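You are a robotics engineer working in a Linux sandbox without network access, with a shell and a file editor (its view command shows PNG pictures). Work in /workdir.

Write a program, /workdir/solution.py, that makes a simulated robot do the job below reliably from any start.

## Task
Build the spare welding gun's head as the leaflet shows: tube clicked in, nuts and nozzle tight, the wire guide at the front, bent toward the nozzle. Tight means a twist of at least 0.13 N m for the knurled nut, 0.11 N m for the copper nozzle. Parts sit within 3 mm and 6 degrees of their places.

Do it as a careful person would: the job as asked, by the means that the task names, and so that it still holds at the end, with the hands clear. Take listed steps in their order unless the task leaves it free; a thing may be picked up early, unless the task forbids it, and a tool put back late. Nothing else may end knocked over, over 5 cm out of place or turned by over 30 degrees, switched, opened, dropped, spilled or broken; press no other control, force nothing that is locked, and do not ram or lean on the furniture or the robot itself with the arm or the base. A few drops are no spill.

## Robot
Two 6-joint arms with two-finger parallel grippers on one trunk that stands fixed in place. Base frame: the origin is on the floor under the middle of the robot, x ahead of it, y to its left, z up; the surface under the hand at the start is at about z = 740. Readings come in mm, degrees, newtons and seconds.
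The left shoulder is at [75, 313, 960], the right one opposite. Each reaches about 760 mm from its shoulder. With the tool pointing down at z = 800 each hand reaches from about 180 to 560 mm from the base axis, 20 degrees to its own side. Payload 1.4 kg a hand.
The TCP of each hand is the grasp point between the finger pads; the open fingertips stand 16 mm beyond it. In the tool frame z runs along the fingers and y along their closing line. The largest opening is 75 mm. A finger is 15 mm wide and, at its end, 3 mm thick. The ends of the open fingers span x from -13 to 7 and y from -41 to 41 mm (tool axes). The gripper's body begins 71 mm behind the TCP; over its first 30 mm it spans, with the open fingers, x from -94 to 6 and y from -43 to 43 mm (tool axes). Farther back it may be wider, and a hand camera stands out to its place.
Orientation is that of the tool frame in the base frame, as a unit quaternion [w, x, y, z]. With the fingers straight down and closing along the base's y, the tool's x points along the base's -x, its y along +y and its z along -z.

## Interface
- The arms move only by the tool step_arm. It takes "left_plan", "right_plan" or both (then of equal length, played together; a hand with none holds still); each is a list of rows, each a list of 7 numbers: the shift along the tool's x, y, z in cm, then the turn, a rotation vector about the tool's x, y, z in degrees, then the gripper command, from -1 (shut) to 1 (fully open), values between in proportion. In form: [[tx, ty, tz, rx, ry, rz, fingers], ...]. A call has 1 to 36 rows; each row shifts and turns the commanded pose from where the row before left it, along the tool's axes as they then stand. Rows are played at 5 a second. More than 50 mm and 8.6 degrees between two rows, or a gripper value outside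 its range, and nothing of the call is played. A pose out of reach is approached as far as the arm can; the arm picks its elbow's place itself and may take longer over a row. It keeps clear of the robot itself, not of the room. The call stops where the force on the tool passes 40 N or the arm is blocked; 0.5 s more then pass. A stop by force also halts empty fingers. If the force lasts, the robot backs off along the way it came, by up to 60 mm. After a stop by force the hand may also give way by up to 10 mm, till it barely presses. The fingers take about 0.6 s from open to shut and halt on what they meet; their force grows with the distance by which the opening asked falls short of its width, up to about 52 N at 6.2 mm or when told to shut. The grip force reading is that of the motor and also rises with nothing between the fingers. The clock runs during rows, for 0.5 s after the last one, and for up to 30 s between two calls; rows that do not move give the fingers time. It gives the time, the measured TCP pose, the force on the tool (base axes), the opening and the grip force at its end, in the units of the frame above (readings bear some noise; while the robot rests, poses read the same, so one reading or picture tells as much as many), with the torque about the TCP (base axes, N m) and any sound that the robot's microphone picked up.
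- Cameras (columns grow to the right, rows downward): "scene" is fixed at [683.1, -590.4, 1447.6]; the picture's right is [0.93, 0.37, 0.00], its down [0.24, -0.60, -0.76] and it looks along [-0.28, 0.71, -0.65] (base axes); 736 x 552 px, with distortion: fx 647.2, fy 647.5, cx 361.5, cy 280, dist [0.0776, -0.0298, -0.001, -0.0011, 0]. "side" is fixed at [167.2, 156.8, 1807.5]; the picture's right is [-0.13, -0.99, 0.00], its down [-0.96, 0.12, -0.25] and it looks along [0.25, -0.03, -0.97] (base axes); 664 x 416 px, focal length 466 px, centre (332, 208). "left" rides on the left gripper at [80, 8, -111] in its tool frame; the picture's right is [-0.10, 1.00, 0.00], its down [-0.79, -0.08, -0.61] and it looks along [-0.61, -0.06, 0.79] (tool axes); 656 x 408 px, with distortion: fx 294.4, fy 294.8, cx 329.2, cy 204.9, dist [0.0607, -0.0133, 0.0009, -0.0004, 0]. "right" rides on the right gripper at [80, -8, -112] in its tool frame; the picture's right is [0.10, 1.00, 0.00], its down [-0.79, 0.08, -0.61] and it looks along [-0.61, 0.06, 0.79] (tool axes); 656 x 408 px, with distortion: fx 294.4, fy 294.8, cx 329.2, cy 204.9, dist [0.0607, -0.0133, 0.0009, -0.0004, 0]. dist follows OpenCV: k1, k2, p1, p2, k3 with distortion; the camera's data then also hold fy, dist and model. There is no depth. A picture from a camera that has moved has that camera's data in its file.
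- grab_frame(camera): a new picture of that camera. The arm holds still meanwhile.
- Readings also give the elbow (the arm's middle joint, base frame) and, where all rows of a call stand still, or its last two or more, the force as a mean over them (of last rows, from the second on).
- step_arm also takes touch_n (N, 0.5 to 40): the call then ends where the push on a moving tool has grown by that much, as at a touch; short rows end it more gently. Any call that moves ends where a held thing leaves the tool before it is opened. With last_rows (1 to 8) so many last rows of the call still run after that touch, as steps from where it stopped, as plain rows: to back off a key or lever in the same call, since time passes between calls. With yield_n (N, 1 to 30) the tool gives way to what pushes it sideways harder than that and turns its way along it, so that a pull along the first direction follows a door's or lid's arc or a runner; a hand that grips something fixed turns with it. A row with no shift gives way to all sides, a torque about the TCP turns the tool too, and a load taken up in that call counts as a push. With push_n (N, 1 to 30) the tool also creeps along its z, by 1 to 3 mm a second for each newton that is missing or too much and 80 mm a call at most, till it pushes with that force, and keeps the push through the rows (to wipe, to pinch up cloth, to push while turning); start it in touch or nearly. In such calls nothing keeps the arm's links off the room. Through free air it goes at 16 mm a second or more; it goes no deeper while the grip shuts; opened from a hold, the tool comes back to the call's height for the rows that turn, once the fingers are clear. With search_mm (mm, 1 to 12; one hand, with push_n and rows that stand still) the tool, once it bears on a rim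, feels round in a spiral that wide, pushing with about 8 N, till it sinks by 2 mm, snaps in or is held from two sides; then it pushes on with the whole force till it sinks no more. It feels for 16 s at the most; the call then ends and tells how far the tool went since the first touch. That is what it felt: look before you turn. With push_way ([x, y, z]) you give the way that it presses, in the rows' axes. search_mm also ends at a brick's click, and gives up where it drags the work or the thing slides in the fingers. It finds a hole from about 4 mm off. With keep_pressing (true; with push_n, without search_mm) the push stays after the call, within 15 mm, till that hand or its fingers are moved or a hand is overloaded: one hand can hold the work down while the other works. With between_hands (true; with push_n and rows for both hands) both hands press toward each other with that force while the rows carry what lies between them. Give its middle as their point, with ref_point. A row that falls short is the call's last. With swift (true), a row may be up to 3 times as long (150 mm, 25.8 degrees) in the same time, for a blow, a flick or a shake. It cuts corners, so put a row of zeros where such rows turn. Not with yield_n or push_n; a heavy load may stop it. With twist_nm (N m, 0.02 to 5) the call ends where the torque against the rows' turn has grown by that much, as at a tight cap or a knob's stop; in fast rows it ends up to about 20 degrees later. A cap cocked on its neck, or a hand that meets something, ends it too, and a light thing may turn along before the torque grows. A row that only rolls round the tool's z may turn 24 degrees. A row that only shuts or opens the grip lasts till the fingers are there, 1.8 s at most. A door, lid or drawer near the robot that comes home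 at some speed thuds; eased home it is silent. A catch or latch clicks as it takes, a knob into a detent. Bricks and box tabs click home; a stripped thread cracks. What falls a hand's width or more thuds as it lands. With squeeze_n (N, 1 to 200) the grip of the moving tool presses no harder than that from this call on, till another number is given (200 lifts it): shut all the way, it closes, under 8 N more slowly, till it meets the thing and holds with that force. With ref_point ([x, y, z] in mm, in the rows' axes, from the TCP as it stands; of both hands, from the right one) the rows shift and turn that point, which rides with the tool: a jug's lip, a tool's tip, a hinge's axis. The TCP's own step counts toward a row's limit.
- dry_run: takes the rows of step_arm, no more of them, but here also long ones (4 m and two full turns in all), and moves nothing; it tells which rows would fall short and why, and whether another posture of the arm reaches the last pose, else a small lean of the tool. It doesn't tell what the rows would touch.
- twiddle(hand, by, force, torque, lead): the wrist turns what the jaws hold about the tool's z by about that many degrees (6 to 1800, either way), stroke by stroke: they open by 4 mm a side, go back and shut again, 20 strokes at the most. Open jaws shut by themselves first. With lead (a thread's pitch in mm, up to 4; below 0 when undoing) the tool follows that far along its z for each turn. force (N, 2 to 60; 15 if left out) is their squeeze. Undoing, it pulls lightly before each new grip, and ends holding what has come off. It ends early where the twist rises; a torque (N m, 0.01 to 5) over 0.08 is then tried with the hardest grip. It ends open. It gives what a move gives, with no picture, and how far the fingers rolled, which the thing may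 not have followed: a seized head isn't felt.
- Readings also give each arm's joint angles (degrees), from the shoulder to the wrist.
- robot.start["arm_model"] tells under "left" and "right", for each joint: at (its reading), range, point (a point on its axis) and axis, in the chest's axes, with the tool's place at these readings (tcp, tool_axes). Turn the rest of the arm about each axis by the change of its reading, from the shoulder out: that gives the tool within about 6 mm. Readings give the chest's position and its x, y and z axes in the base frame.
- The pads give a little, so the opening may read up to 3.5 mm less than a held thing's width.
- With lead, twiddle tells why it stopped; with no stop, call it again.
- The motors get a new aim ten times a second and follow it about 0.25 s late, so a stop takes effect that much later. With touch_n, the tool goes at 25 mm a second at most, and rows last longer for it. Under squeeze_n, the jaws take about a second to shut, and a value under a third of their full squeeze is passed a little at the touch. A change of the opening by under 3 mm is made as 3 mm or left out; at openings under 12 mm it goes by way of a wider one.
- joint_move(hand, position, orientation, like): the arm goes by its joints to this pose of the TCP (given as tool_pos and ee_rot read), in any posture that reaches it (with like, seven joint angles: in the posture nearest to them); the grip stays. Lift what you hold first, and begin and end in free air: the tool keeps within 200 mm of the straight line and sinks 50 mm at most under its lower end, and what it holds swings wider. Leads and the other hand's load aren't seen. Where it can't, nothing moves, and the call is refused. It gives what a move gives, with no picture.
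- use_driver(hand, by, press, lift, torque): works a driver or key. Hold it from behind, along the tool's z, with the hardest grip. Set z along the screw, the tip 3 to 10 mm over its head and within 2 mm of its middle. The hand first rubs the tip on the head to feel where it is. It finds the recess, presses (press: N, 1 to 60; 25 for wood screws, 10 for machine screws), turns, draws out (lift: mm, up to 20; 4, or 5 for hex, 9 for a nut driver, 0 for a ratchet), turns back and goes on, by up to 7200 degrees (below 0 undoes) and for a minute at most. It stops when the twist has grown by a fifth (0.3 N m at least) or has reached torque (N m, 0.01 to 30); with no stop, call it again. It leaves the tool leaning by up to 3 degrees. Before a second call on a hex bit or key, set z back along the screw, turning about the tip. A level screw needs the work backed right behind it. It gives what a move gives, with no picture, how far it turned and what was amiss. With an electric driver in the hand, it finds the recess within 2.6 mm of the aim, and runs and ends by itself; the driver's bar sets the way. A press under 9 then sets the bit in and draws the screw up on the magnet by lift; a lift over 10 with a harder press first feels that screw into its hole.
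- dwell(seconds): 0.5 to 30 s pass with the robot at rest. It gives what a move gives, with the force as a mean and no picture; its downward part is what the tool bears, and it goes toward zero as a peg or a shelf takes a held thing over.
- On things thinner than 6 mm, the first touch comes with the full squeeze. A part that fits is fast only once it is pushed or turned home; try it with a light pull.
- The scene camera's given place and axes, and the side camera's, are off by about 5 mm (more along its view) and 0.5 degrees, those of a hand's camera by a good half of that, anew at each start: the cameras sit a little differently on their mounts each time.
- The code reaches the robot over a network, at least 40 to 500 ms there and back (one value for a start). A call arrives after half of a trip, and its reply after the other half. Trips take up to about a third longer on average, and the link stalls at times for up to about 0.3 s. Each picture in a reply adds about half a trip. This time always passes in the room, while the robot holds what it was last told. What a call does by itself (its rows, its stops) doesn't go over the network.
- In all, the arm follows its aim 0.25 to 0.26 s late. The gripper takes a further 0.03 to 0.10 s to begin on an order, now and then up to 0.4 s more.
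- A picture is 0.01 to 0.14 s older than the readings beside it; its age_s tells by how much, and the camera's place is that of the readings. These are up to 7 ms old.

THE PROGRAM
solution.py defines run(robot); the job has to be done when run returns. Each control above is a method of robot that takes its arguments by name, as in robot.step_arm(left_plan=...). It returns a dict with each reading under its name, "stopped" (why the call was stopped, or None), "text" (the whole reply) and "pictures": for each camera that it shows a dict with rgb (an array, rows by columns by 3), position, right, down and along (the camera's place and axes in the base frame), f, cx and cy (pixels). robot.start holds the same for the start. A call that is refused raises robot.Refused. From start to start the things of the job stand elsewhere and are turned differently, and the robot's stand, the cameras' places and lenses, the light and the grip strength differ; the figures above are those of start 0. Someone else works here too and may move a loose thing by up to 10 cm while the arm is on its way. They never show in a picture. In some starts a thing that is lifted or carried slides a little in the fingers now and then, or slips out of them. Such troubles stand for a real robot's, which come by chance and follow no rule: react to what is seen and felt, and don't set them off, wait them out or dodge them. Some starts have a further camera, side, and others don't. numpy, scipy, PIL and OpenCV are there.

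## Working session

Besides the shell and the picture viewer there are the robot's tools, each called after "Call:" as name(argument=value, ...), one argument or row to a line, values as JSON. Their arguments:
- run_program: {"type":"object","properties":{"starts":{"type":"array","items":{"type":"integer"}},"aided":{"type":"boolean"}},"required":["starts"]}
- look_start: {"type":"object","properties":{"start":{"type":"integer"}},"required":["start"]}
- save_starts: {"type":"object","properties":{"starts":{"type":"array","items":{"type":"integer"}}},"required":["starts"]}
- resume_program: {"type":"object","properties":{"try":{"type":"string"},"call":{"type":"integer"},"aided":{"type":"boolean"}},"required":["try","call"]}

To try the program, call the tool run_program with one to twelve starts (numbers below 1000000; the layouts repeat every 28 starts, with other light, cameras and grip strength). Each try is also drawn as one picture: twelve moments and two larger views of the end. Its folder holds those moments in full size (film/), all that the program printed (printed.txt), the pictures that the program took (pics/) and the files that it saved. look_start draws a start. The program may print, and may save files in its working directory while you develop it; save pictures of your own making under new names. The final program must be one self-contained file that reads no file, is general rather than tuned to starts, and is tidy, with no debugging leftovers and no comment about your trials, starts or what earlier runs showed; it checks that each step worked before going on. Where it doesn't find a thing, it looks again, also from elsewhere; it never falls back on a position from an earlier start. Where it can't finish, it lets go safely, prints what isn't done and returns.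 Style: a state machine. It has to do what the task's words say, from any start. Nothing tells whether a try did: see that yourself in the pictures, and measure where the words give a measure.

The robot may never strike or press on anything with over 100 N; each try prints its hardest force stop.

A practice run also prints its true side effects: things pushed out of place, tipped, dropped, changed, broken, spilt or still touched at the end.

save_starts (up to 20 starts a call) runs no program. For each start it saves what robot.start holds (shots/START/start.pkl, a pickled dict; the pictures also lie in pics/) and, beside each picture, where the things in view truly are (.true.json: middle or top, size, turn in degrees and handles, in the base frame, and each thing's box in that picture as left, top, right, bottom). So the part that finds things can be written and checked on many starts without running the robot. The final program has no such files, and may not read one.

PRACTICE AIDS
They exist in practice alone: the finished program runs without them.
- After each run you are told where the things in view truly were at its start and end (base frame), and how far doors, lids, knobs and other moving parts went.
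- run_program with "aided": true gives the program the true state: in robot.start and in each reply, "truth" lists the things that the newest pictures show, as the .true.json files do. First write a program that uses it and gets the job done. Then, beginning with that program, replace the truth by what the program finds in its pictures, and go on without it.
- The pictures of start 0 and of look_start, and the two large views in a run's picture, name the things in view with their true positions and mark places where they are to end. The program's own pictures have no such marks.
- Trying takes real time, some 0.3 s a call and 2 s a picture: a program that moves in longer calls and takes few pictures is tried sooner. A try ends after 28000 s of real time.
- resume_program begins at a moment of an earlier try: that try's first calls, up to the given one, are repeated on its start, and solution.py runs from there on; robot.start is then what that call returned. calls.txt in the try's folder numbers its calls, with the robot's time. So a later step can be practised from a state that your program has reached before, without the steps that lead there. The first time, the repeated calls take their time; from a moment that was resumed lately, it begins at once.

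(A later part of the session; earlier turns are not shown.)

```bash
cd /workdir; cat src/e_motion.py src/f_parts.py
```

```text
# ---------------------------------------------------------------------------------------------
# Moving the arms
# ---------------------------------------------------------------------------------------------

CAMERA_BODY, WRIST_BODY, FOREARM_BODY = camera_shape(), wrist_shape(), forearm_shape()
PARKED = np.array([-20.0, -12.0, 100.0, 65.0, 90.0, 0.0])
STANDOFF = 40.0
STIFFNESS = np.array([80, 80, 80, 10, 10, 10]) * 1000 * RAD ** 2
TRUNK = np.array([(x, y, z) for x, z in ((170, 830), (170, 873), (110, 873)) for y in range(-430, 431, 20)], float)


class Trouble(Exception):
    """A step did not work."""


def backed_off(tool, upward, distance=STANDOFF):
    """The open hand comes and goes along its fingers or, where that is blocked, from above."""
    return shift(z=distance) @ tool if upward else tool @ shift(z=-distance)


class Arm(ArmModel):
    """The motors lag behind their command, so both the command and the readings are kept."""

    def __init__(self, hand, room):
        super().__init__(hand, room.belief, room.base)
        self.room, self.load = room, None
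        self.opening = self.told_opening = self.hold_gap = FULL_GAP
        self.read()
        self.command = self.aim = self.q

    def reading(self, name):
        return np.array(self.room.readings[f"{self.hand}_{name}"])

    def read(self):
        T = shift(*self.reading("tool_pos"))
        T[:3, :3] = Rotation.from_quat(np.roll(self.reading("ee_rot"), -1)).as_matrix()
        self.follow(joints_for(self.hand, inverse(arm_foot(self.hand)) @ T), float(self.reading("finger_gap")))

    def bodies(self, q, gap):
        poses = self.poses(q)
        bodies = self.gripper(poses[-1], gap) + [(CAMERA_BODY, poses[-1]), (WRIST_BODY, poses[3]), (FOREARM_BODY, poses[2])]
        return bodies + ([(self.load.shape, poses[-1] @ self.load.node.pose)] if self.load else [])

    def height(self, q, gap):
        return np.min([shape.height(poses) for shape, poses in self.bodies(q, gap)], 0)

    def clearance(self, q, gap, points, most):
        """For each row of joint angles, how far the arm and its load stay from the points."""
        return np.min([shape.clearance(poses, points, most) for shape, poses in self.bodies(q, gap)], 0)

    def step(self, rows, command=None, **options):
        """Plays rows of shifts (mm) and turns, which end at command; gives the reason of a stop, if any."""
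        grip, self.told_opening = 2 * self.opening / FULL_GAP - 1, self.opening
        plan = [[*map(float, np.array(row) * [0.1, 0.1, 0.1, 1, 1, 1]), float(grip)] for row in rows]
        reply = self.room.call("step_arm", **{f"{self.hand}_plan": plan}, **options)
        stopped = reply["stopped"] or ("out of reach" if "out of reach" in reply["text"] else None)
        if stopped or command is not None:
            self.command = self.aim = self.q if stopped else command
        if self.load and self.gap < self.hold_gap - min(5, self.hold_gap / 2):
            part = self.load
            self.unload()
            part.known = False
            raise Trouble(f"the {part.name} slipped out of the fingers")
        return stopped

    def take_on(self, part, grasp, slide):
        """From now on the part rides with the tool, whose pose in the part's frame is grasp."""
        part.holder, part.node.pose = self, inverse(grasp)
        self.belief.reset(part.node, part.node.pose, in_hand(part, slide, 1.2, 0.3, 0.7))
        self.load, self.hold_gap = part, self.gap

    def unload(self):
        part = self.load
        self.belief.reset(part.node, part.pose, variances(2, 2, 2, 2, 2, 2))
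        part.holder = self.load = None

    def still(self, rows=1, **options):
        return self.step(np.zeros((rows, 6)), **options)

    def shut(self, squeeze):
        self.opening = 0.0
        self.still(2, squeeze_n=squeeze)

    def play(self, path, pace=44.0, spin=7.8, **options):
        """Takes the command through these joint angles, by at most pace (mm) and spin (degrees) a row.
        A new opening of the jaws is made first."""
        knots = np.vstack([self.command, path])
        dense = np.vstack([np.linspace(a, b, 12, endpoint=False) for a, b in zip(knots, knots[1:])] + [knots[-1:]])
        poses = links(self.hand, dense)[-1]
        moves = inverse(poses[:-1]) @ poses[1:]
        effort = np.maximum(norm(moves[:, :3, 3]) / pace, Rotation.from_matrix(moves[:, :3, :3]).magnitude() / RAD / spin)
        done = np.r_[0, np.cumsum(effort + 1e-9)]
        rates = np.ones(math.ceil(done[-1]))
        if len(rates) > 2:
            rates = np.r_[0.5, rates[1:], 0.7, 0.3]
        if self.opening != self.told_opening:
            rates = np.r_[0, rates]
        marks = np.r_[0, np.cumsum(rates)] / rates.sum() * done[-1]
        stations = np.stack([np.interp(marks, done, column) for column in dense.T], 1)
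        poses = links(self.hand, stations)[-1]
        rows = [untwist(move).round(6) for move in inverse(poses[:-1]) @ poses[1:]]
        for first in range(0, len(rows), 36):
            stopped = self.step(rows[first:first + 36], stations[min(first + 36, len(rows))], **options)
            if stopped:
                return stopped
        return None

    def line(self, start, goal):
        count = 2 + int(norm(goal[:3, 3] - start[:3, 3]) / 12)
        return self.joints(np.array([blend(start, goal, s) for s in np.linspace(0, 1, count)]))

    def glide(self, *goals, pace=15.0, gain=1.0, **options):
        """Moves straight through poses. The command keeps its lead over the last aim, and makes up for
        a share (gain) of what the tool has fallen short of that aim."""
        start = self.aim + gain * (self.q - self.aim)
        stations = (self.poses(start)[-1],) + goals
        path = np.vstack([self.line(a, b)[1:] for a, b in zip(stations, goals)])
        stopped = self.play(path + self.command - start, pace, **options)
        if not stopped:
            self.aim = path[-1]
        return stopped

    def settle(self, goal, across, along, tries=5):
        """Corrects the command until the tool is within across (level) and along (upright) mm of a pose."""
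        for attempt in range(tries + 1):
            miss = self.tool[:3, 3] - goal[:3, 3]
            tilt = norm(untwist(inverse(goal) @ self.tool)[3:])
            if norm(miss[:2]) < across and abs(miss[2]) < along and tilt < 1.0:
                return True
            if attempt < tries and self.glide(goal, gain=0.8):
                break
        return False

    def advance(self, goal, upward, slack):
        """Closes in on a pose in steps, since the joints lag evenly as long as they keep their way.
        Slack is the sideways error (mm) with which the fingers still pass the part."""
        for distance in (28, 17, 9, 4, 0):
            station = backed_off(goal, upward, distance)
            if self.glide(station, pace=8, gain=0.8) or (distance < 9 and norm((self.tool - station)[:3, 3]) > 6.5):
                raise Trouble(f"something is in the way of the {self.hand} hand")
            for _ in range(4 * (distance == 17)):
                if abs(untwist(inverse(station) @ self.tool)[1]) > slack:
                    self.glide(station, gain=0.7)
        self.settle(goal, 2.5, 1.5, 2)

    def press(self, point, forces):
        """Bears down on a point of the load with each force (N) in turn, until it clicks, and eases off again.
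        The command leads by as much as the soft joints yield, so the hand keeps its place and its lean."""
        rest, aim, clicks = self.command, self.aim, self.room.clicks
        heights = apply(self.poses(self.q + 0.01 * np.eye(7, 6))[-1], apply(inverse(self.tool), point))[:, 2]
        give = (heights[6] - heights[:6]) / 0.01 / STIFFNESS
        for force in forces:
            if self.play([np.clip(rest + force * give, *JOINT_RANGE.T)], 14, 3) or self.room.clicks > clicks:
                break
        self.play([rest], 25, 5)
        self.aim = aim
        return self.room.clicks > clicks

    def resync(self):
        """Sets the command to where the tool is, if the robot lets it."""
        T = arm_foot(self.hand) @ links(self.hand, self.q)[-1]
        with contextlib.suppress(Trouble):
            self.room.call("joint_move", hand=self.hand, position=T[:3, 3].tolist(),
                           orientation=np.roll(Rotation.from_matrix(T[:3, :3]).as_quat(), 1).tolist(),
                           like=np.insert(self.q, 2, 0).tolist())
            self.command = self.aim = self.q

    def ways_up(self, q):
        """Ways to gain height, each with a cost: at the shoulder, perhaps after rising straight."""
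        risen = self.joints(shift(z=45) @ self.poses(q)[-1])
        return [(lift + cost, [*knots, np.clip(knots[-1] + np.array([0, -1, 0, 0.8, 0, 0]) * lift, *JOINT_RANGE.T)])
                for cost, knots in [(0, [q])] + [(20, [q, risen])] * int(joint_room(risen) > 1) for lift in (0, 6, 13, 22, 33)]

    def route(self, goal):
        """The lowest way to these joint angles that stays clear of everything."""
        points = self.room.obstacles()
        gap = self.gap if self.load else max(self.gap, self.opening)
        ways = [(a + b, up + down[::-1]) for a, up in self.ways_up(self.q) for b, down in self.ways_up(goal)]
        best = (-np.inf, None)
        for _, knots in sorted(ways, key=lambda way: way[0]):
            path = np.vstack([np.linspace(a, b, 2 + int(np.abs(b - a).max() / 2)) for a, b in zip(knots, knots[1:])])
            tips = self.poses(path)[-1][:, :3, 3]
            gaps = np.minimum(self.clearance(path, gap, points, 30), self.height(path, gap))
            wanted = np.minimum(gaps[0] + 0.2 * norm(tips - tips[0]), gaps[-1] + 0.2 * norm(tips - tips[-1])) - 2
            spare = (gaps - np.minimum(wanted, 25)).min()
            best = max(best, (spare, knots[1:]), key=lambda b: b[0])
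            if spare >= 0:
                break
        if best[0] < -8:
            raise Trouble(f"no clear way for the {self.hand} arm")
        return best[1]

    def travel(self, goal):
        """Only one arm is over the table at a time."""
        if goal is not PARKED:
            self.room.arms[1 - HANDS.index(self.hand)].park()
        self.play(self.route(goal))
        if norm((self.tool - self.poses(goal)[-1])[:3, 3]) > 30:
            self.resync()
            raise Trouble(f"the {self.hand} arm did not get to its goal")

    def park(self):
        if np.abs(self.q - PARKED).max() > 5:
            self.travel(PARKED)


class Room:
    """The robot, its latest readings, and everything that is known about the things."""

    def __init__(self, robot):
        self.robot, self.readings = robot, dict(robot.start)
        self.belief = Belief()
        self.base = self.belief.add(shift(z=-TABLE_HEIGHT), variances(0.1, 0.1, 3, 0.1, 0.1, 0.1))
        self.arms = [Arm(hand, self) for hand in HANDS]
        self.things, self.clicks = [], 0

    def add(self, thing):
        thing.node = self.belief.add(np.eye(4), np.zeros((6, 6)))
        self.things.append(thing)
        return thing

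    def call(self, name, **arguments):
        try:
            reply = getattr(self.robot, name)(**arguments)
        except self.robot.Refused as refusal:
            raise Trouble(f"{name} was refused: {refusal}") from refusal
        self.readings.update(reply)
        heard = reply["text"].partition("heard:")[2]
        self.clicks += "snap" in heard or "click" in heard
        for arm in self.arms:
            arm.read()
        return reply

    def obstacles(self, without=None):
        bodies = [t for t in self.things if t.known and t.holder is None and t is not without]
        points = [apply(t.pose, np.vstack([t.shape.skin[0], t.shape.corners])) for t in bodies]
        return np.vstack([apply(self.base.pose, TRUNK)] + points)

    def view(self, arm):
        reply = self.call("grab_frame", camera=arm.hand)
        return View(reply["pictures"][arm.hand], arm, self.belief, self.things, self.arms)


# ---------------------------------------------------------------------------------------------
# The parts, the ways to hold them, and the choice of hand and grasp
# ---------------------------------------------------------------------------------------------

UPRIGHT, ON_SIDE, UPSIDE_DOWN = np.eye(4), turn(0, 90), turn(0, 180)
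MOVE_COST = 9.0
TILTS, DEPTHS = [*range(-170, 30, 10), *range(25, 60, 5), *range(60, 181, 10)], (0, 4, 7, 10, 12, 14, 16)
SQUARE, SWINGING = [(0, 18), (0, 9)], [(0, 11)]
SKEWED = SQUARE + [(skew, 14 + 0.6 * abs(skew)) for skew in (-45, -36, -24, -12, 12, 24, 36, 45)]


class Grasps:
    """Ways to hold a part. Each has a frame on the part, the tool's pose in that frame, a width and a cost."""

    def __init__(self, ways):
        self.holds, self.hands, self.widths, self.costs = (np.array(column) for column in zip(*ways))


def carrying_grasps(holds):
    """A hold is a point of the part, the azimuths to come from, the width there and a cost."""
    grasps = Grasps([(shift(*point), tool_axes(azimuth, tilt) @ shift(x=2, z=-depth), width, cost + 0.25 * depth)
                     for point, azimuths, width, cost in holds for azimuth in azimuths for tilt in TILTS for depth in DEPTHS])
    lifts = 2.2 - FINGERS[1].height(grasps.holds @ grasps.hands)
    lifts *= (lifts > 0) & (lifts < 5) & (norm(grasps.hands[:, :3, 3]) > 13)
    grasps.hands, grasps.costs = shift(z=lifts) @ grasps.hands, grasps.costs + 0.25 * lifts
    return grasps


def turning_grasps(height, width):
    """The fingers reach down to a height on a round part, with their lowest edge across its axis."""
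    tilts = np.arange(-20, 91, 5)
    hands = tool_axes(0, tilts) @ shift(-FINGER_FRONT * np.minimum(tilts / 45, 1), 0, np.maximum(tilts - 45, 0) / 6 - FINGER_TIP)
    return Grasps([(shift(z=height), shift(z=-FINGERS[1].height(hand)) @ hand, width, 0) for hand in hands])


class Part(Thing):
    """The part goes to place, on its host, by sinking from rise mm above it; it looks the same when
    turned by period."""

    def __init__(self, name, kind, shape, rests, period, holds, host, place, rise):
        super().__init__(name, shape, [(shift(z=-shape.height(pose)) @ pose, p) for pose, p in rests])
        self.kind, self.host, self.place, self.rise = kind, host, place, rise
        self.turns, self.grasps = turn(2, np.arange(0, 360, period)), carrying_grasps(holds)
        self.fast = self.loose_fit = kind in ("plate", "arm", "wire")

    @property
    def goal(self):
        """Its place, given where its host truly sits."""
        return self.place if self.host is None else self.host.pose @ inverse(self.host.place) @ self.place

    @property
    def over_head(self):
        return norm((self.pose - self.goal)[:2, 3]) < 40 and self.pose[2, 3] > SEAT - 10


def parts_in_order():
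    """The leaflet's steps."""
    parts, level = [], SEAT
    for name, colour, height in (("collimator lens", "green", 12), ("focus lens", "blue", 12), ("seal frame", "dark", 9),
                                 ("cover glass", "red", 12), ("front plate", "grey", 12)):
        boss, middle = name == "front plate", (0, 0, height / 2)
        parts.append(Part(name, "plate", plate_shape(colour, height, boss),
                          [(UPRIGHT, 180), (ON_SIDE, 360 if boss else 180)] + [(UPSIDE_DOWN, 180)] * boss, 180,
                          [(middle, (0,), 40, 0), ((-18, 0, height / 2), (0,), 40, 6), (middle, (90,), 72, 3)],
                          None, shift(z=level), STUD_TOP - level))
        level += height
    front, socket = parts[-1], level - 6
    nuts = [Part("knurled nut", "nut", nut_shape(), [(UPRIGHT, 1), (ON_SIDE, 360), (UPSIDE_DOWN, 1)], 15,
                 [((0, 0, 15), (0,), 20, 0), ((0, 0, 19), (0,), 20, 1)], None, shift(x=x, z=level), STUD_TOP - level)
            for x in (-STUD_X, STUD_X)]
    tube = Part("scale tube", "tube", tube_shape(), [(ON_SIDE, 360), (UPRIGHT, 1)], 15,
                [((0, 0, 50), (0,), 15, 0)], front, shift(z=socket), 18)
    walls = [(apply(turn(2, side), (12, -2 * way, 9)), (side + 90 * way,), 3.5, 8) for side in (0, 90, 180) for way in (-1, 1)]
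    guide = Part("guide arm", "arm", guide_arm_shape(), [(UPRIGHT, 360)], 360,
                 [((0, -30, 6), (90, 270), 17.7, 0), ((0, 0, 6), (90, 270), 27.5, 1), ((0, -15.7, 6), (0, 180), 58.9, 2)] + walls,
                 front, shift(z=level), 65)
    nozzle = Part("copper nozzle", "nozzle", nozzle_shape(), [(UPRIGHT, 1), (turn(0, 108), 360)], 15,
                  [((0, 0, 7), (0,), 22, 0)], tube, shift(z=socket + 63), 8)
    wire = Part("wire guide", "wire", wire_guide_shape(),
                [(turn(1, 90), 360), (turn(1, -90), 360), (UPRIGHT, 360)], 360,
                [((0, 0, 32), (0, 90, 180, 270), 13, 0)], guide, shift(y=SOCKET_Y, z=socket), 18)
    return parts + nuts + [tube, guide, nozzle, wire]


class Reach:
    """What each grasp of a part costs one arm at one pose. There is a row for each turn of the part that looks
    the same and each style of the jaws: their skew, to which a flat part turns as they shut, and their extra opening.
    The slow test for room around the hand is made on demand."""

    def __init__(self, arm, part, grasps, pose, rise, styles, fitting=False):
        self.arm, self.part, self.pose, self.rise = arm, part, pose, rise
        self.turns = np.repeat(part.turns, len(styles), 0)
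        skews, extras = np.tile(styles, (len(part.turns), 1)).T[..., None]
        self.tools = pose @ self.turns[:, None] @ grasps.holds @ turn(2, skews) @ grasps.hands
        self.openings = np.minimum(grasps.widths + extras, FULL_GAP)
        self.skews = np.broadcast_to(np.abs(skews), self.openings.shape)
        tilts = 180 - lean(self.tools)
        self.own = self.skews / 6 + 1.5 * (extras < 10) + (tilts / 32) ** 2 + fitting * 14 * ramp(tilts, 32, 52)
        self.costs, self.upward = np.full(tilts.shape, np.inf), np.zeros(tilts.shape, bool)
        self.tested = False
        able = (FINGERS[1].height(self.tools) > 0) & (CAMERA_BODY.height(self.tools) > 0) & (tilts < 105)
        able &= (self.skews == 0) | (grasps.widths < 50)
        self.costs[able] = self.own[able] + self._cost(joint_room(arm.joints(self.tools[able], 0)), 12)

    @staticmethod
    def _cost(free, clear):
        """Grazing something is a last resort."""
        cost = 6 / np.maximum(clear, 0.8) + (clear < 0.8) * (35 - 10 * clear) + 50 / np.maximum(free, 3)
        return np.where((clear > -1.5) & (free > 3), cost, np.inf)

    def test(self):
        arm, able = self.arm, np.isfinite(self.costs)
        others = arm.room.obstacles(self.part)
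        with_part = np.vstack([others, apply(self.pose, self.part.shape.skin[0])])

        def cost_at(moved, points):
            q, gaps = arm.joints(moved(self.tools[able]), 1), self.openings[able]
            return self._cost(joint_room(q), np.minimum(arm.clearance(q, gaps, points, 12), 2 * arm.height(q, gaps) - 1.5))

        self.costs[able] = cost_at(lambda T: T, with_part)
        able = np.isfinite(self.costs)
        outs = np.array([np.maximum(*(cost_at(lambda T: backed_off(T, upward, d), with_part) for d in (18, STANDOFF))) + upward
                         for upward in (False, True)])
        risen = cost_at(lambda T: shift(z=self.rise + 10) @ T, others)
        self.costs[able] = self.own[able] + np.max([self.costs[able], outs.min(0), risen], 0)
        self.upward[able] = outs.argmin(0)
        self.tested = True


class Move:
    """One arm takes a part by one grasp, and either sets it down at a stop or, with none, fits it."""

    def __init__(self, start, end, k, fitting):
        self.arm, self.part, grasps = start.arm, start.part, start.part.grasps
        first, second = start.costs[:, k].argmin(), end.costs[:, k].argmin()
        self.approach, self.opening = inverse(start.pose) @ start.tools[first, k], start.openings[first, k]
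        self.grasp, self.width = start.turns[first] @ grasps.holds[k] @ grasps.hands[k], grasps.widths[k]
        self.skew, self.lift, self.release = start.skews[first, k], start.rise + 10, end.openings[second, k]
        self.in_upward, self.out_upward = start.upward[first, k], end.upward[second, k]
        self.spin = end.turns[second] @ inverse(start.turns[first])
        self.stop = None if fitting else end.pose

    @property
    def goal(self):
        return (self.part.goal if self.stop is None else self.stop) @ self.spin


def cheapest_way(part, places):
    """Places hold a Reach for each arm; gives the cost and the moves from the first place to the last."""
    costs = np.array([[reach.costs.min(0) for reach in place] for place in places]).reshape(len(places), -1)
    own = np.tile(part.grasps.costs, len(HANDS)) + MOVE_COST
    togo, ways = np.r_[np.full(len(places) - 1, np.inf), 0], [[] for _ in places]
    for _ in range(3):
        ends = (costs + togo[:, None]).argmin(0)
        totals = costs + own + (costs + togo[:, None]).min(0)
        ways = [[(i, ends[k], *divmod(k, len(part.grasps.costs)))] + ways[ends[k]] if totals[i, k] < togo[i] else ways[i]
                for i, k in enumerate(totals.argmin(1))]
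        togo = np.minimum(togo, totals.min(1))
    return togo[0], [(places[i][arm], places[j][arm], grasp) for i, j, arm, grasp in ways[0]]


def next_move(room, part, stops):
    """The first move of the best way to a part's place; a way by the table is sought if the direct one is poor."""
    def place(*where):
        return [Reach(arm, part, part.grasps, *where) for arm in room.arms]

    flat, raised = part.kind in ("plate", "arm") and abs(part.pose[2, 2]) > 0.9, part.shape.height(part.pose) > 4
    places = [place(part.pose, 22 * raised, SKEWED if flat else SQUARE), place(part.goal, part.rise, SQUARE, True)]
    for poses in ([], stops):
        places[1:1] = [place(pose, 10, SQUARE[:1]) for pose in poses]
        while True:
            cost, way = cheapest_way(part, places)
            untested = {reach for move in way for reach in move[:2] if not reach.tested}
            if not untested:
                break
            for reach in untested:
                reach.test()
        if cost < 2 * MOVE_COST + 12:
            break
    if not way:
        raise Trouble(f"neither hand can take the {part.name}")
    return Move(*way[0], len(way) == 1)


def table_stops(room, part, ground):
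    """Poses in which a part may be set down: on free spots amid the points known to be table."""
    grid = np.mgrid[-400:400:15, -300:300:15].reshape(2, -1).T
    sides = ConvexHull(ground).equations
    grid = grid[(grid @ sides[:, :2].T + sides[:, 2]).max(1) < 0]
    gaps = cKDTree(room.obstacles(part)[:, :2]).query(grid)[0]
    spots = {tuple(grid[(norm(grid - apply(room.base.pose, (370, y, 0))[:2]) + 5 * np.maximum(75 - gaps, 0)).argmin()])
             for y in (-170, 0, 170)}
    return [shift(*spot) @ turn(2, yaw) @ rest for spot in spots for rest, period in part.rests
            for yaw in np.arange(0, period, 20)]


def resting_place(room, arm, ground):
    """Where a held part can best be left on the table, however it lies in the hand."""
    part = arm.load
    poses = (np.array(table_stops(room, part, ground))[:, None] @ part.turns).reshape(-1, 4, 4)
    sunk = np.maximum(1.5 - arm.height(arm.joints(poses @ inverse(part.node.pose), 1), arm.gap), 1.5) - 1.5
    poses = shift(z=sunk) @ poses
    q = arm.joints(poses @ inverse(part.node.pose), 1)
    free = np.minimum(joint_room(q), 2 * arm.clearance(q, arm.gap + 18, room.obstacles(), 10))
    return poses[(3 * sunk + 60 / np.maximum(free, 0.1)).argmin()]
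```

```bash
cd /workdir; cat src/g_looking.py src/h_hands.py
```

```text
# ---------------------------------------------------------------------------------------------
# Looking for things
# ---------------------------------------------------------------------------------------------

SURVEY_SPOTS = ((470, 60), (420, 350), (640, 230), (330, 80))
SEARCH_SPOTS = [np.array([x, y, 0.0]) for x in (-400, -220, -40, 140, 320, 470) for y in (-190, -20, 150)]
WALL_SIDE = -470.0
SLOTS = {"tube": TUBE_IN_BLOCK, "wire": WIRE_IN_BLOCK}


def viewpoint(room, arm, target, distance, slant, swing=0.0):
    """Joint angles from which the camera sees a point ahead of the fingers, about as far and as slanted as asked."""
    far, tilt, aside = (a.ravel() for a in np.meshgrid(distance * np.array([0.85, 1, 1.15, 1.35, 1.6, 2]),
                                                       slant + np.arange(-20, 41, 10), swing + np.arange(-30, 31, 15)))
    away = np.asarray(target) - arm.home
    axes = tool_axes(math.degrees(math.atan2(away[1], away[0])) + aside, tilt - 19)
    tools = shift(*target) @ axes @ turn(1, -19) @ shift(z=-far) @ turn(1, 19) @ shift(*-arm.mount.pose[:3, 3])
    q = arm.joints(tools, 1)
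    costs = np.abs(np.log(far / distance)) / 0.15 + np.abs(tilt - slant) / 10 + np.abs(aside - swing) / 15
    costs += 100 * (joint_room(q) < 4) + 100 * (tools[:, 2, 3] < 60) + 100 * (tools[:, 0, 3] < WALL_SIDE)
    costs += 100 * (arm.clearance(q, FULL_GAP, room.obstacles(), 40) < 30)
    return q[costs.argmin()] if costs.min() < 100 else None


class Lookout:
    """Finds the things and keeps their estimates fresh. Ground holds points known to be table."""

    def __init__(self, room):
        self.room = room
        self.gun = room.add(Thing("gun", gun_shape(), [(UPRIGHT, 360)]))
        self.leaflet = room.add(Thing("leaflet", leaflet_shape(), [(UPRIGHT, 360)]))
        self.block = room.add(Thing("block", block_shape(), [(UPRIGHT, 180)]))
        self.stand = room.add(Thing("stand", stand_shape(), [(UPRIGHT, 360)]))
        self.parts = [room.add(part) for part in parts_in_order()]
        self.gun.fitted = True
        self.ground = [(-60, -50), (-60, 50), (200, -50), (200, 50)]

    def look_from(self, arm, *aim):
        q = viewpoint(self.room, arm, *aim)
        if q is None:
            return None
        arm.opening = FULL_GAP
        arm.travel(q)
        view = self.room.view(arm)
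        view.measure_jaws()
        return view

    def table_spot(self, arm, x, y):
        return apply(self.room.base.pose, (x, SIDE[arm.hand] * y, TABLE_HEIGHT))

    def nearest_arm(self, point):
        return min(self.room.arms, key=lambda arm: norm(arm.home - point))

    def find_gun(self, arm):
        room = self.room
        for k, spot in enumerate(SURVEY_SPOTS * 2):
            target = (0, 0, 40) if self.gun.known else self.table_spot(arm, *spot)
            view = self.look_from(arm, target, 450, 40, (0, 15, -15)[k % 3])
            found = view and view.find(self.gun, self.gun.rests, 0.35)
            if not found:
                continue
            if not self.gun.known:
                base = inverse(found[0]) @ room.base.pose
                about_gun = adjoint(inverse(base))
                room.belief.reset(room.base, base, about_gun @ variances(50, 50, 3, 0.1, 0.1, 12) @ about_gun.T)
            if view.measure(self.gun, found[1]):
                self.gun.known = True
                return view
        raise Trouble("the gun was not found")

    def put(self, thing, pose, slide, spin):
        self.room.belief.reset(thing.node, pose, on_table(pose, slide, spin))
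        thing.known = True

    def locate(self, view, thing, rests):
        """Searches a picture for a thing on the table, and moves its estimate there."""
        found = view.find(thing, rests)
        if found:
            self.put(thing, found[0], 30, 12)
            thing.known = view.measure(thing, found[1])
            self.ground.append(thing.pose[:2, 3].copy())
        return bool(found) and thing.known

    def measure_head(self, view):
        """Measures the gun and the parts on it; if few of them are where they should be, the arm is doubted."""
        showing = {thing: view.showing(thing) for thing in [self.gun] + self.parts if thing.fitted and thing.known}
        head = [thing for thing in sorted(showing, key=showing.get, reverse=True) if showing[thing] >= 25]
        missed = [thing for thing in head if not view.measure(thing)]
        if sum(map(showing.get, missed)) > 40 + 0.4 * sum(map(showing.get, head)):
            view.arm.doubt()
            for thing in missed:
                view.measure(thing, least=0.68)

    def refresh(self, view):
        """Measures all that a picture should show, and finds again what has been moved; gives the parts seen."""
        self.measure_head(view)
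        seen = []
        for part in self.parts:
            showing = view.showing(part) if part.known and not part.holder and not part.fitted else 0
            if showing >= 25 and view.measure(part, jolt=on_table(part.pose, 4, 6)):
                seen.append(part)
            elif showing > 40 and part.shape.height(part.pose) < 4:
                self.locate(view, part, part.rests[:1])
        return seen

    def search(self, view):
        """Looks in a picture for what is not known yet, lying as it would at first."""
        if not self.leaflet.known:
            pose = view.find_sheet(self.leaflet, LEAFLET_WIDTH)
            if pose is not None:
                self.put(self.leaflet, pose, 0, 0)
        if not self.block.known and self.locate(view, self.stand, self.stand.rests):
            self.stand.known = False
            self.put(self.block, self.stand.pose, 0, 0)
            for part in self.parts:
                if part.kind in SLOTS:
                    self.put(part, self.stand.pose @ shift(*SLOTS[part.kind]), 4, 5)
        for part in self.parts:
            if not part.known and part.kind not in SLOTS:
                self.locate(view, part, part.rests[:2 if part.kind == "nozzle" else 1])

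    def survey(self, arm):
        """Sees the gun from several sides, which calibrates the arm, and the table on the arm's side."""
        self.search(self.find_gun(arm))
        aims = [((0, 0, 60), *aim) for aim in ((300, 55, -35), (260, 75, 0), (300, 55, 35))]
        for aim in aims + [(self.table_spot(arm, *spot), 400, 30) for spot in SURVEY_SPOTS[1:3]]:
            view = self.look_from(arm, *aim)
            if view:
                self.refresh(view)
                self.search(view)

    def seek(self, part):
        """Looks for a part around the place where it was last, then all over the table."""
        last = part.pose[:3, 3] * [1, 1, 0]
        aims = [(self.nearest_arm(last), last, 300, 30, swing) for swing in (0, 35, -35)]
        aims += [(self.nearest_arm(spot), spot, 330, 25, 0) for spot in sorted(SEARCH_SPOTS, key=lambda s: norm(s - last))]
        in_block = [(shift(z=TUBE_IN_BLOCK[2]), part.rests[-1][1])] * (part.kind in SLOTS)
        part.known = False
        for aim in aims:
            view = self.look_from(*aim)
            if view:
                self.refresh(view)
                self.search(view)
                if part.known or self.locate(view, part, part.rests + in_block):
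                    return
        raise Trouble(f"the {part.name} was not found")

    def sight(self, arm):
        """Measures the head as it is so far, and the part in the hand."""
        view, part = self.room.view(arm), arm.load
        self.measure_head(view)
        self.room.belief.loosen(part.node, in_hand(part, 0.5, 0.4))
        return view.measure(part, least=0.48, jolt=in_hand(part, 5, 8))

    def inspect(self, arm, part):
        """Looks from several sides for a part that was let go over the head.
        For each look that shows it, gives how far it is from its goal (mm, degrees)."""
        belief, doubt = self.room.belief, variances(0.8, 0.8, 1.4, 1, 1, 1)
        for swing in (None, 0, 40, -40):
            belief.reset(part.node, part.goal, doubt)
            part.known = True
            view = self.room.view(arm) if swing is None else self.look_from(arm, part.goal[:3, 3], 200, 70, swing)
            if view:
                self.measure_head(view)
                belief.reset(part.node, view.likeliest(part, shift(z=np.arange(0, part.rise + 1, 4.5)) @ part.goal), doubt)
                if view.measure(part, least=0.6, jolt=variances(1.5, 1.5, 1, 4, 4, 3)):
                    yield untwist(inverse(part.goal) @ part.pose)


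# ---------------------------------------------------------------------------------------------
# Fitting a held part, and turning a threaded one
# ---------------------------------------------------------------------------------------------

SPOTS = np.array([(0, 0), (0, 0)] + [(r * math.cos(a), r * math.sin(a)) for r, count in ((1.2, 6), (2.3, 10))
                                     for a in 2 * math.pi * (np.arange(count) * 0.382 % 1)])
DIAGONALS = [np.array([x, y]) / math.sqrt(2) for x in (-1, 1) for y in (-1, 1)]
ROCKING = ((1.5, 0), (2.2, 1.5), (3, -1.5), (3.8, 1.5), (4.6, -1.5), (5.4, 1.5))
LEDGE, BOSS_HEIGHT = 139.0, 12.0
TIGHT = {"nut": 0.13, "nozzle": 0.11}
PUSHES = (10, 16, 22, 28)
KNURLS = {"nut": (15.5, 20), "nozzle": (2, 22)}


def leaning(height, corner, tilt, yaw=0.0):
    """A station in which the part bears and leans toward one of its corners."""
    return height, 8 * corner, (-tilt * corner[1], tilt * corner[0], yaw)


class Fitting:
    """Brings a held part into its place. Heights are counted from there."""

    def __init__(self, lookout, move):
        self.lookout, self.move, self.arm, self.part = lookout, move, move.arm, move.part

    def at(self, height, spot=(0, 0), tilt=(0, 0, 0)):
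        """The tool's pose that puts the part there."""
        goal = self.move.goal
        middle = goal[:3, 3]
        return twist([*middle + (*spot, height), *tilt]) @ shift(*-middle) @ goal @ inverse(self.part.node.pose)

    @property
    def offset(self):
        return self.part.pose[:3, 3] - self.move.goal[:3, 3]

    def feasible(self):
        """Whether the hand, as the part now lies in it, can go all the way."""
        q = self.arm.joints(np.array([self.at(height) for height in (0, self.part.rise + 10)]))
        points = self.lookout.room.obstacles()
        gaps = [shape.clearance(poses, points, 5) for shape, poses in self.arm.bodies(q, self.arm.gap)[:-1]]
        return joint_room(q).min() > 1 and np.min(gaps) > -1.5

    def hover(self, mouth, spot=(0, 0), sweep=7.0, gain=0.8):
        """Brings the part just above a mouth, by sight. It comes from the same side each time, which
        takes up the play of the joints. What it still misses by is kept as the trim of the next moves."""
        away = self.move.goal[:2, 3] - self.arm.home[:2]
        side = spot + sweep * np.array([-away[1], away[0]]) / norm(away)
        for _ in range(4):
            self.arm.glide(*(self.at(mouth + z, s) for z, s in ((10, spot), (10, side), (8, spot), (4, spot))), pace=6, gain=gain)
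            self.lookout.sight(self.arm)
            off, gain = self.offset - (*spot, mouth + 4), 0.7
            self.trim = off * [0.4, 0.4, 1]
            self.note("hover", mouth)
            if norm(off[:2]) < 0.9 and abs(off[2]) < 3:
                return

    def note(self, tag, height=0):
        pass

    def slide(self, *stations, **options):
        """Moves through (height, spot, tilt) with no correction, so the part presses on what is in its way."""
        self.arm.glide(*(shift(*-self.trim) @ self.at(*station) for station in stations), gain=0, **options)

    def land(self, mouth, spot=(0, 0)):
        """Sets the part down on a mouth; true if it goes in."""
        self.slide((mouth - 5, spot), pace=2)
        if 0.8 < mouth - self.offset[2] < 3:
            self.slide((mouth - 8, spot), pace=2)
        self.note("land", mouth)
        return mouth - self.offset[2] > 2.8

    def enter(self, mouth, sweep):
        for k, spot in enumerate(SPOTS):
            self.hover(mouth, spot, sweep, 0.0 if k else 0.8)
            if self.land(mouth, spot):
                return
        raise Trouble(f"the {self.part.name} does not go on")

    def lower(self, floor, ledge=None):
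        """Slides the part down to a height. It leans to pass the ledge where the studs get thicker;
        where it sticks it is rocked, toward each corner in turn."""
        aim, straight = self.offset[2], True
        if ledge is not None:
            aim = ledge - 8
            self.slide(*(leaning(height, DIAGONALS[0], 3.5) for height in (self.offset[2], aim)), pace=3, spin=2)
        for k in range(24):
            height = self.offset[2]
            self.note("lower", aim)
            if height > max(aim + 6, floor + 8):
                self.slide(*(leaning(aim, DIAGONALS[k % 4], *way) for way in ROCKING), pace=5, spin=1.2)
                straight = False
            elif aim > floor - 7 or not straight:
                aim, straight = max(min(height, aim) - 12, floor - 7), True
                self.slide((aim,), pace=4)
            else:
                self.slide((floor - 1,), pace=4)
                return
        raise Trouble(f"the {self.part.name} sticks on its way down")

    def holds_fast(self):
        """A light pull, which lifts a loose part out."""
        self.slide((22,), pace=4)
        self.note("pull")
        if self.offset[2] > 8:
            return False
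        self.slide((0,), pace=4)
        return True

    def click_in(self):
        for _ in range(3):
            self.enter(self.part.rise, 7)
            self.lower(0)
            if self.arm.press(self.part.pose[:3, 3], PUSHES) or self.holds_fast():
                return
        raise Trouble(f"the {self.part.name} does not click in")

    def start_thread(self):
        """Presses a threaded part on and gives it its first turn."""
        mouth, turned = self.part.rise, ((0, 0), (0, 0, -12))
        self.enter(mouth, 7)
        self.slide((mouth - 24,), (mouth - 24, *turned), pace=4, spin=2)
        self.note("turned")
        self.slide((mouth, *turned), pace=4)
        self.note("eased")

    def run(self):
        part = self.part
        if part.kind == "plate":
            self.enter(part.rise, 7)
            self.lower(0, LEDGE - part.place[2, 3])
        elif part.kind == "arm":
            self.enter(part.rise, 7)
            self.lower(BOSS_HEIGHT + 14)
            self.enter(BOSS_HEIGHT, 2)
            self.lower(0)
        elif part.kind == "tube":
            self.click_in()
        elif part.kind == "wire":
            self.enter(part.rise, 7)
            self.lower(0)
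        else:
            self.start_thread()


class Screwing:
    """Turns a threaded part clockwise, in the longest strokes that one of the hands can make.
    The open hand swings back at a height that is clear, and dips to grip."""

    DIP = 3.5

    def __init__(self, room, part):
        self.part, grasps, choices = part, turning_grasps(*KNURLS[part.kind]), []
        for arm in room.arms:
            reach = Reach(arm, part, grasps, part.goal, 0, SWINGING)
            reach.test()
            worst = reach.costs
            for steps in range(1, 10):
                worst = np.maximum(worst, np.roll(reach.costs, -steps, 0))
                choices.append((worst.min() + 40 / steps, arm, reach, steps, *np.unravel_index(worst.argmin(), worst.shape)))
        cost, self.arm, reach, steps, last, k = min(choices, key=lambda choice: choice[0])
        if not np.isfinite(cost):
            raise Trouble(f"neither hand can turn the {part.name}")
        self.grasp = shift(z=-self.DIP) @ part.turns[last] @ grasps.holds[k] @ grasps.hands[k]
        self.arc, self.width, self.opening = 15.0 * steps, grasps.widths[k], reach.openings[last, k]
        self.upward = reach.upward[(last + steps) % len(part.turns), k]
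        self.angle = self.arc

    def at(self, angle, lift=0.0):
        return self.part.goal @ shift(z=lift) @ turn(2, angle) @ self.grasp

    def swing(self, angle, hop=0.0, **options):
        """Moves round the part's axis, higher by hop on the way."""
        angles = np.linspace(self.angle, angle, 2 + int(abs(angle - self.angle) / 10))[1:]
        stopped = self.arm.glide(*(self.at(a, hop * (a != angle)) for a in angles), gain=0, **options)
        self.angle = angle + heading(inverse(self.at(angle) @ inverse(self.grasp)) @ self.arm.tool @ inverse(self.grasp)) * bool(stopped)
        return stopped or ""

    def stroke(self, torque):
        """Takes a new grip and turns; gives the angle turned and whether the torque ended it."""
        arm = self.arm
        arm.opening = self.opening
        if self.angle < self.arc:
            self.swing(self.arc, self.DIP)
        arm.settle(self.at(self.arc), 2.0, 1.5, 2)
        arm.shut(200)
        if abs(arm.gap - self.width + 1.5) > 3.5:
            raise Trouble(f"the {self.part.name} is not between the fingers")
        stopped = self.swing(0.0, -6.0, twist_nm=torque)
        if stopped and "torque" not in stopped:
            raise Trouble(f"the hand lost the {self.part.name} or was stopped while turning it")
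        return self.arc - self.angle, bool(stopped)

    def run(self):
        """Spins the part down, tightens it, and proves that it then bears more than the twist asked."""
        for _ in range(int(4500 / self.arc)):
            if self.stroke(0.1)[1]:
                self.stroke(0.2)
                angle, stopped = self.stroke(TIGHT[self.part.kind] + 0.02)
                if stopped and angle < 30:
                    return
        raise Trouble(f"the {self.part.name} does not get tight")
```

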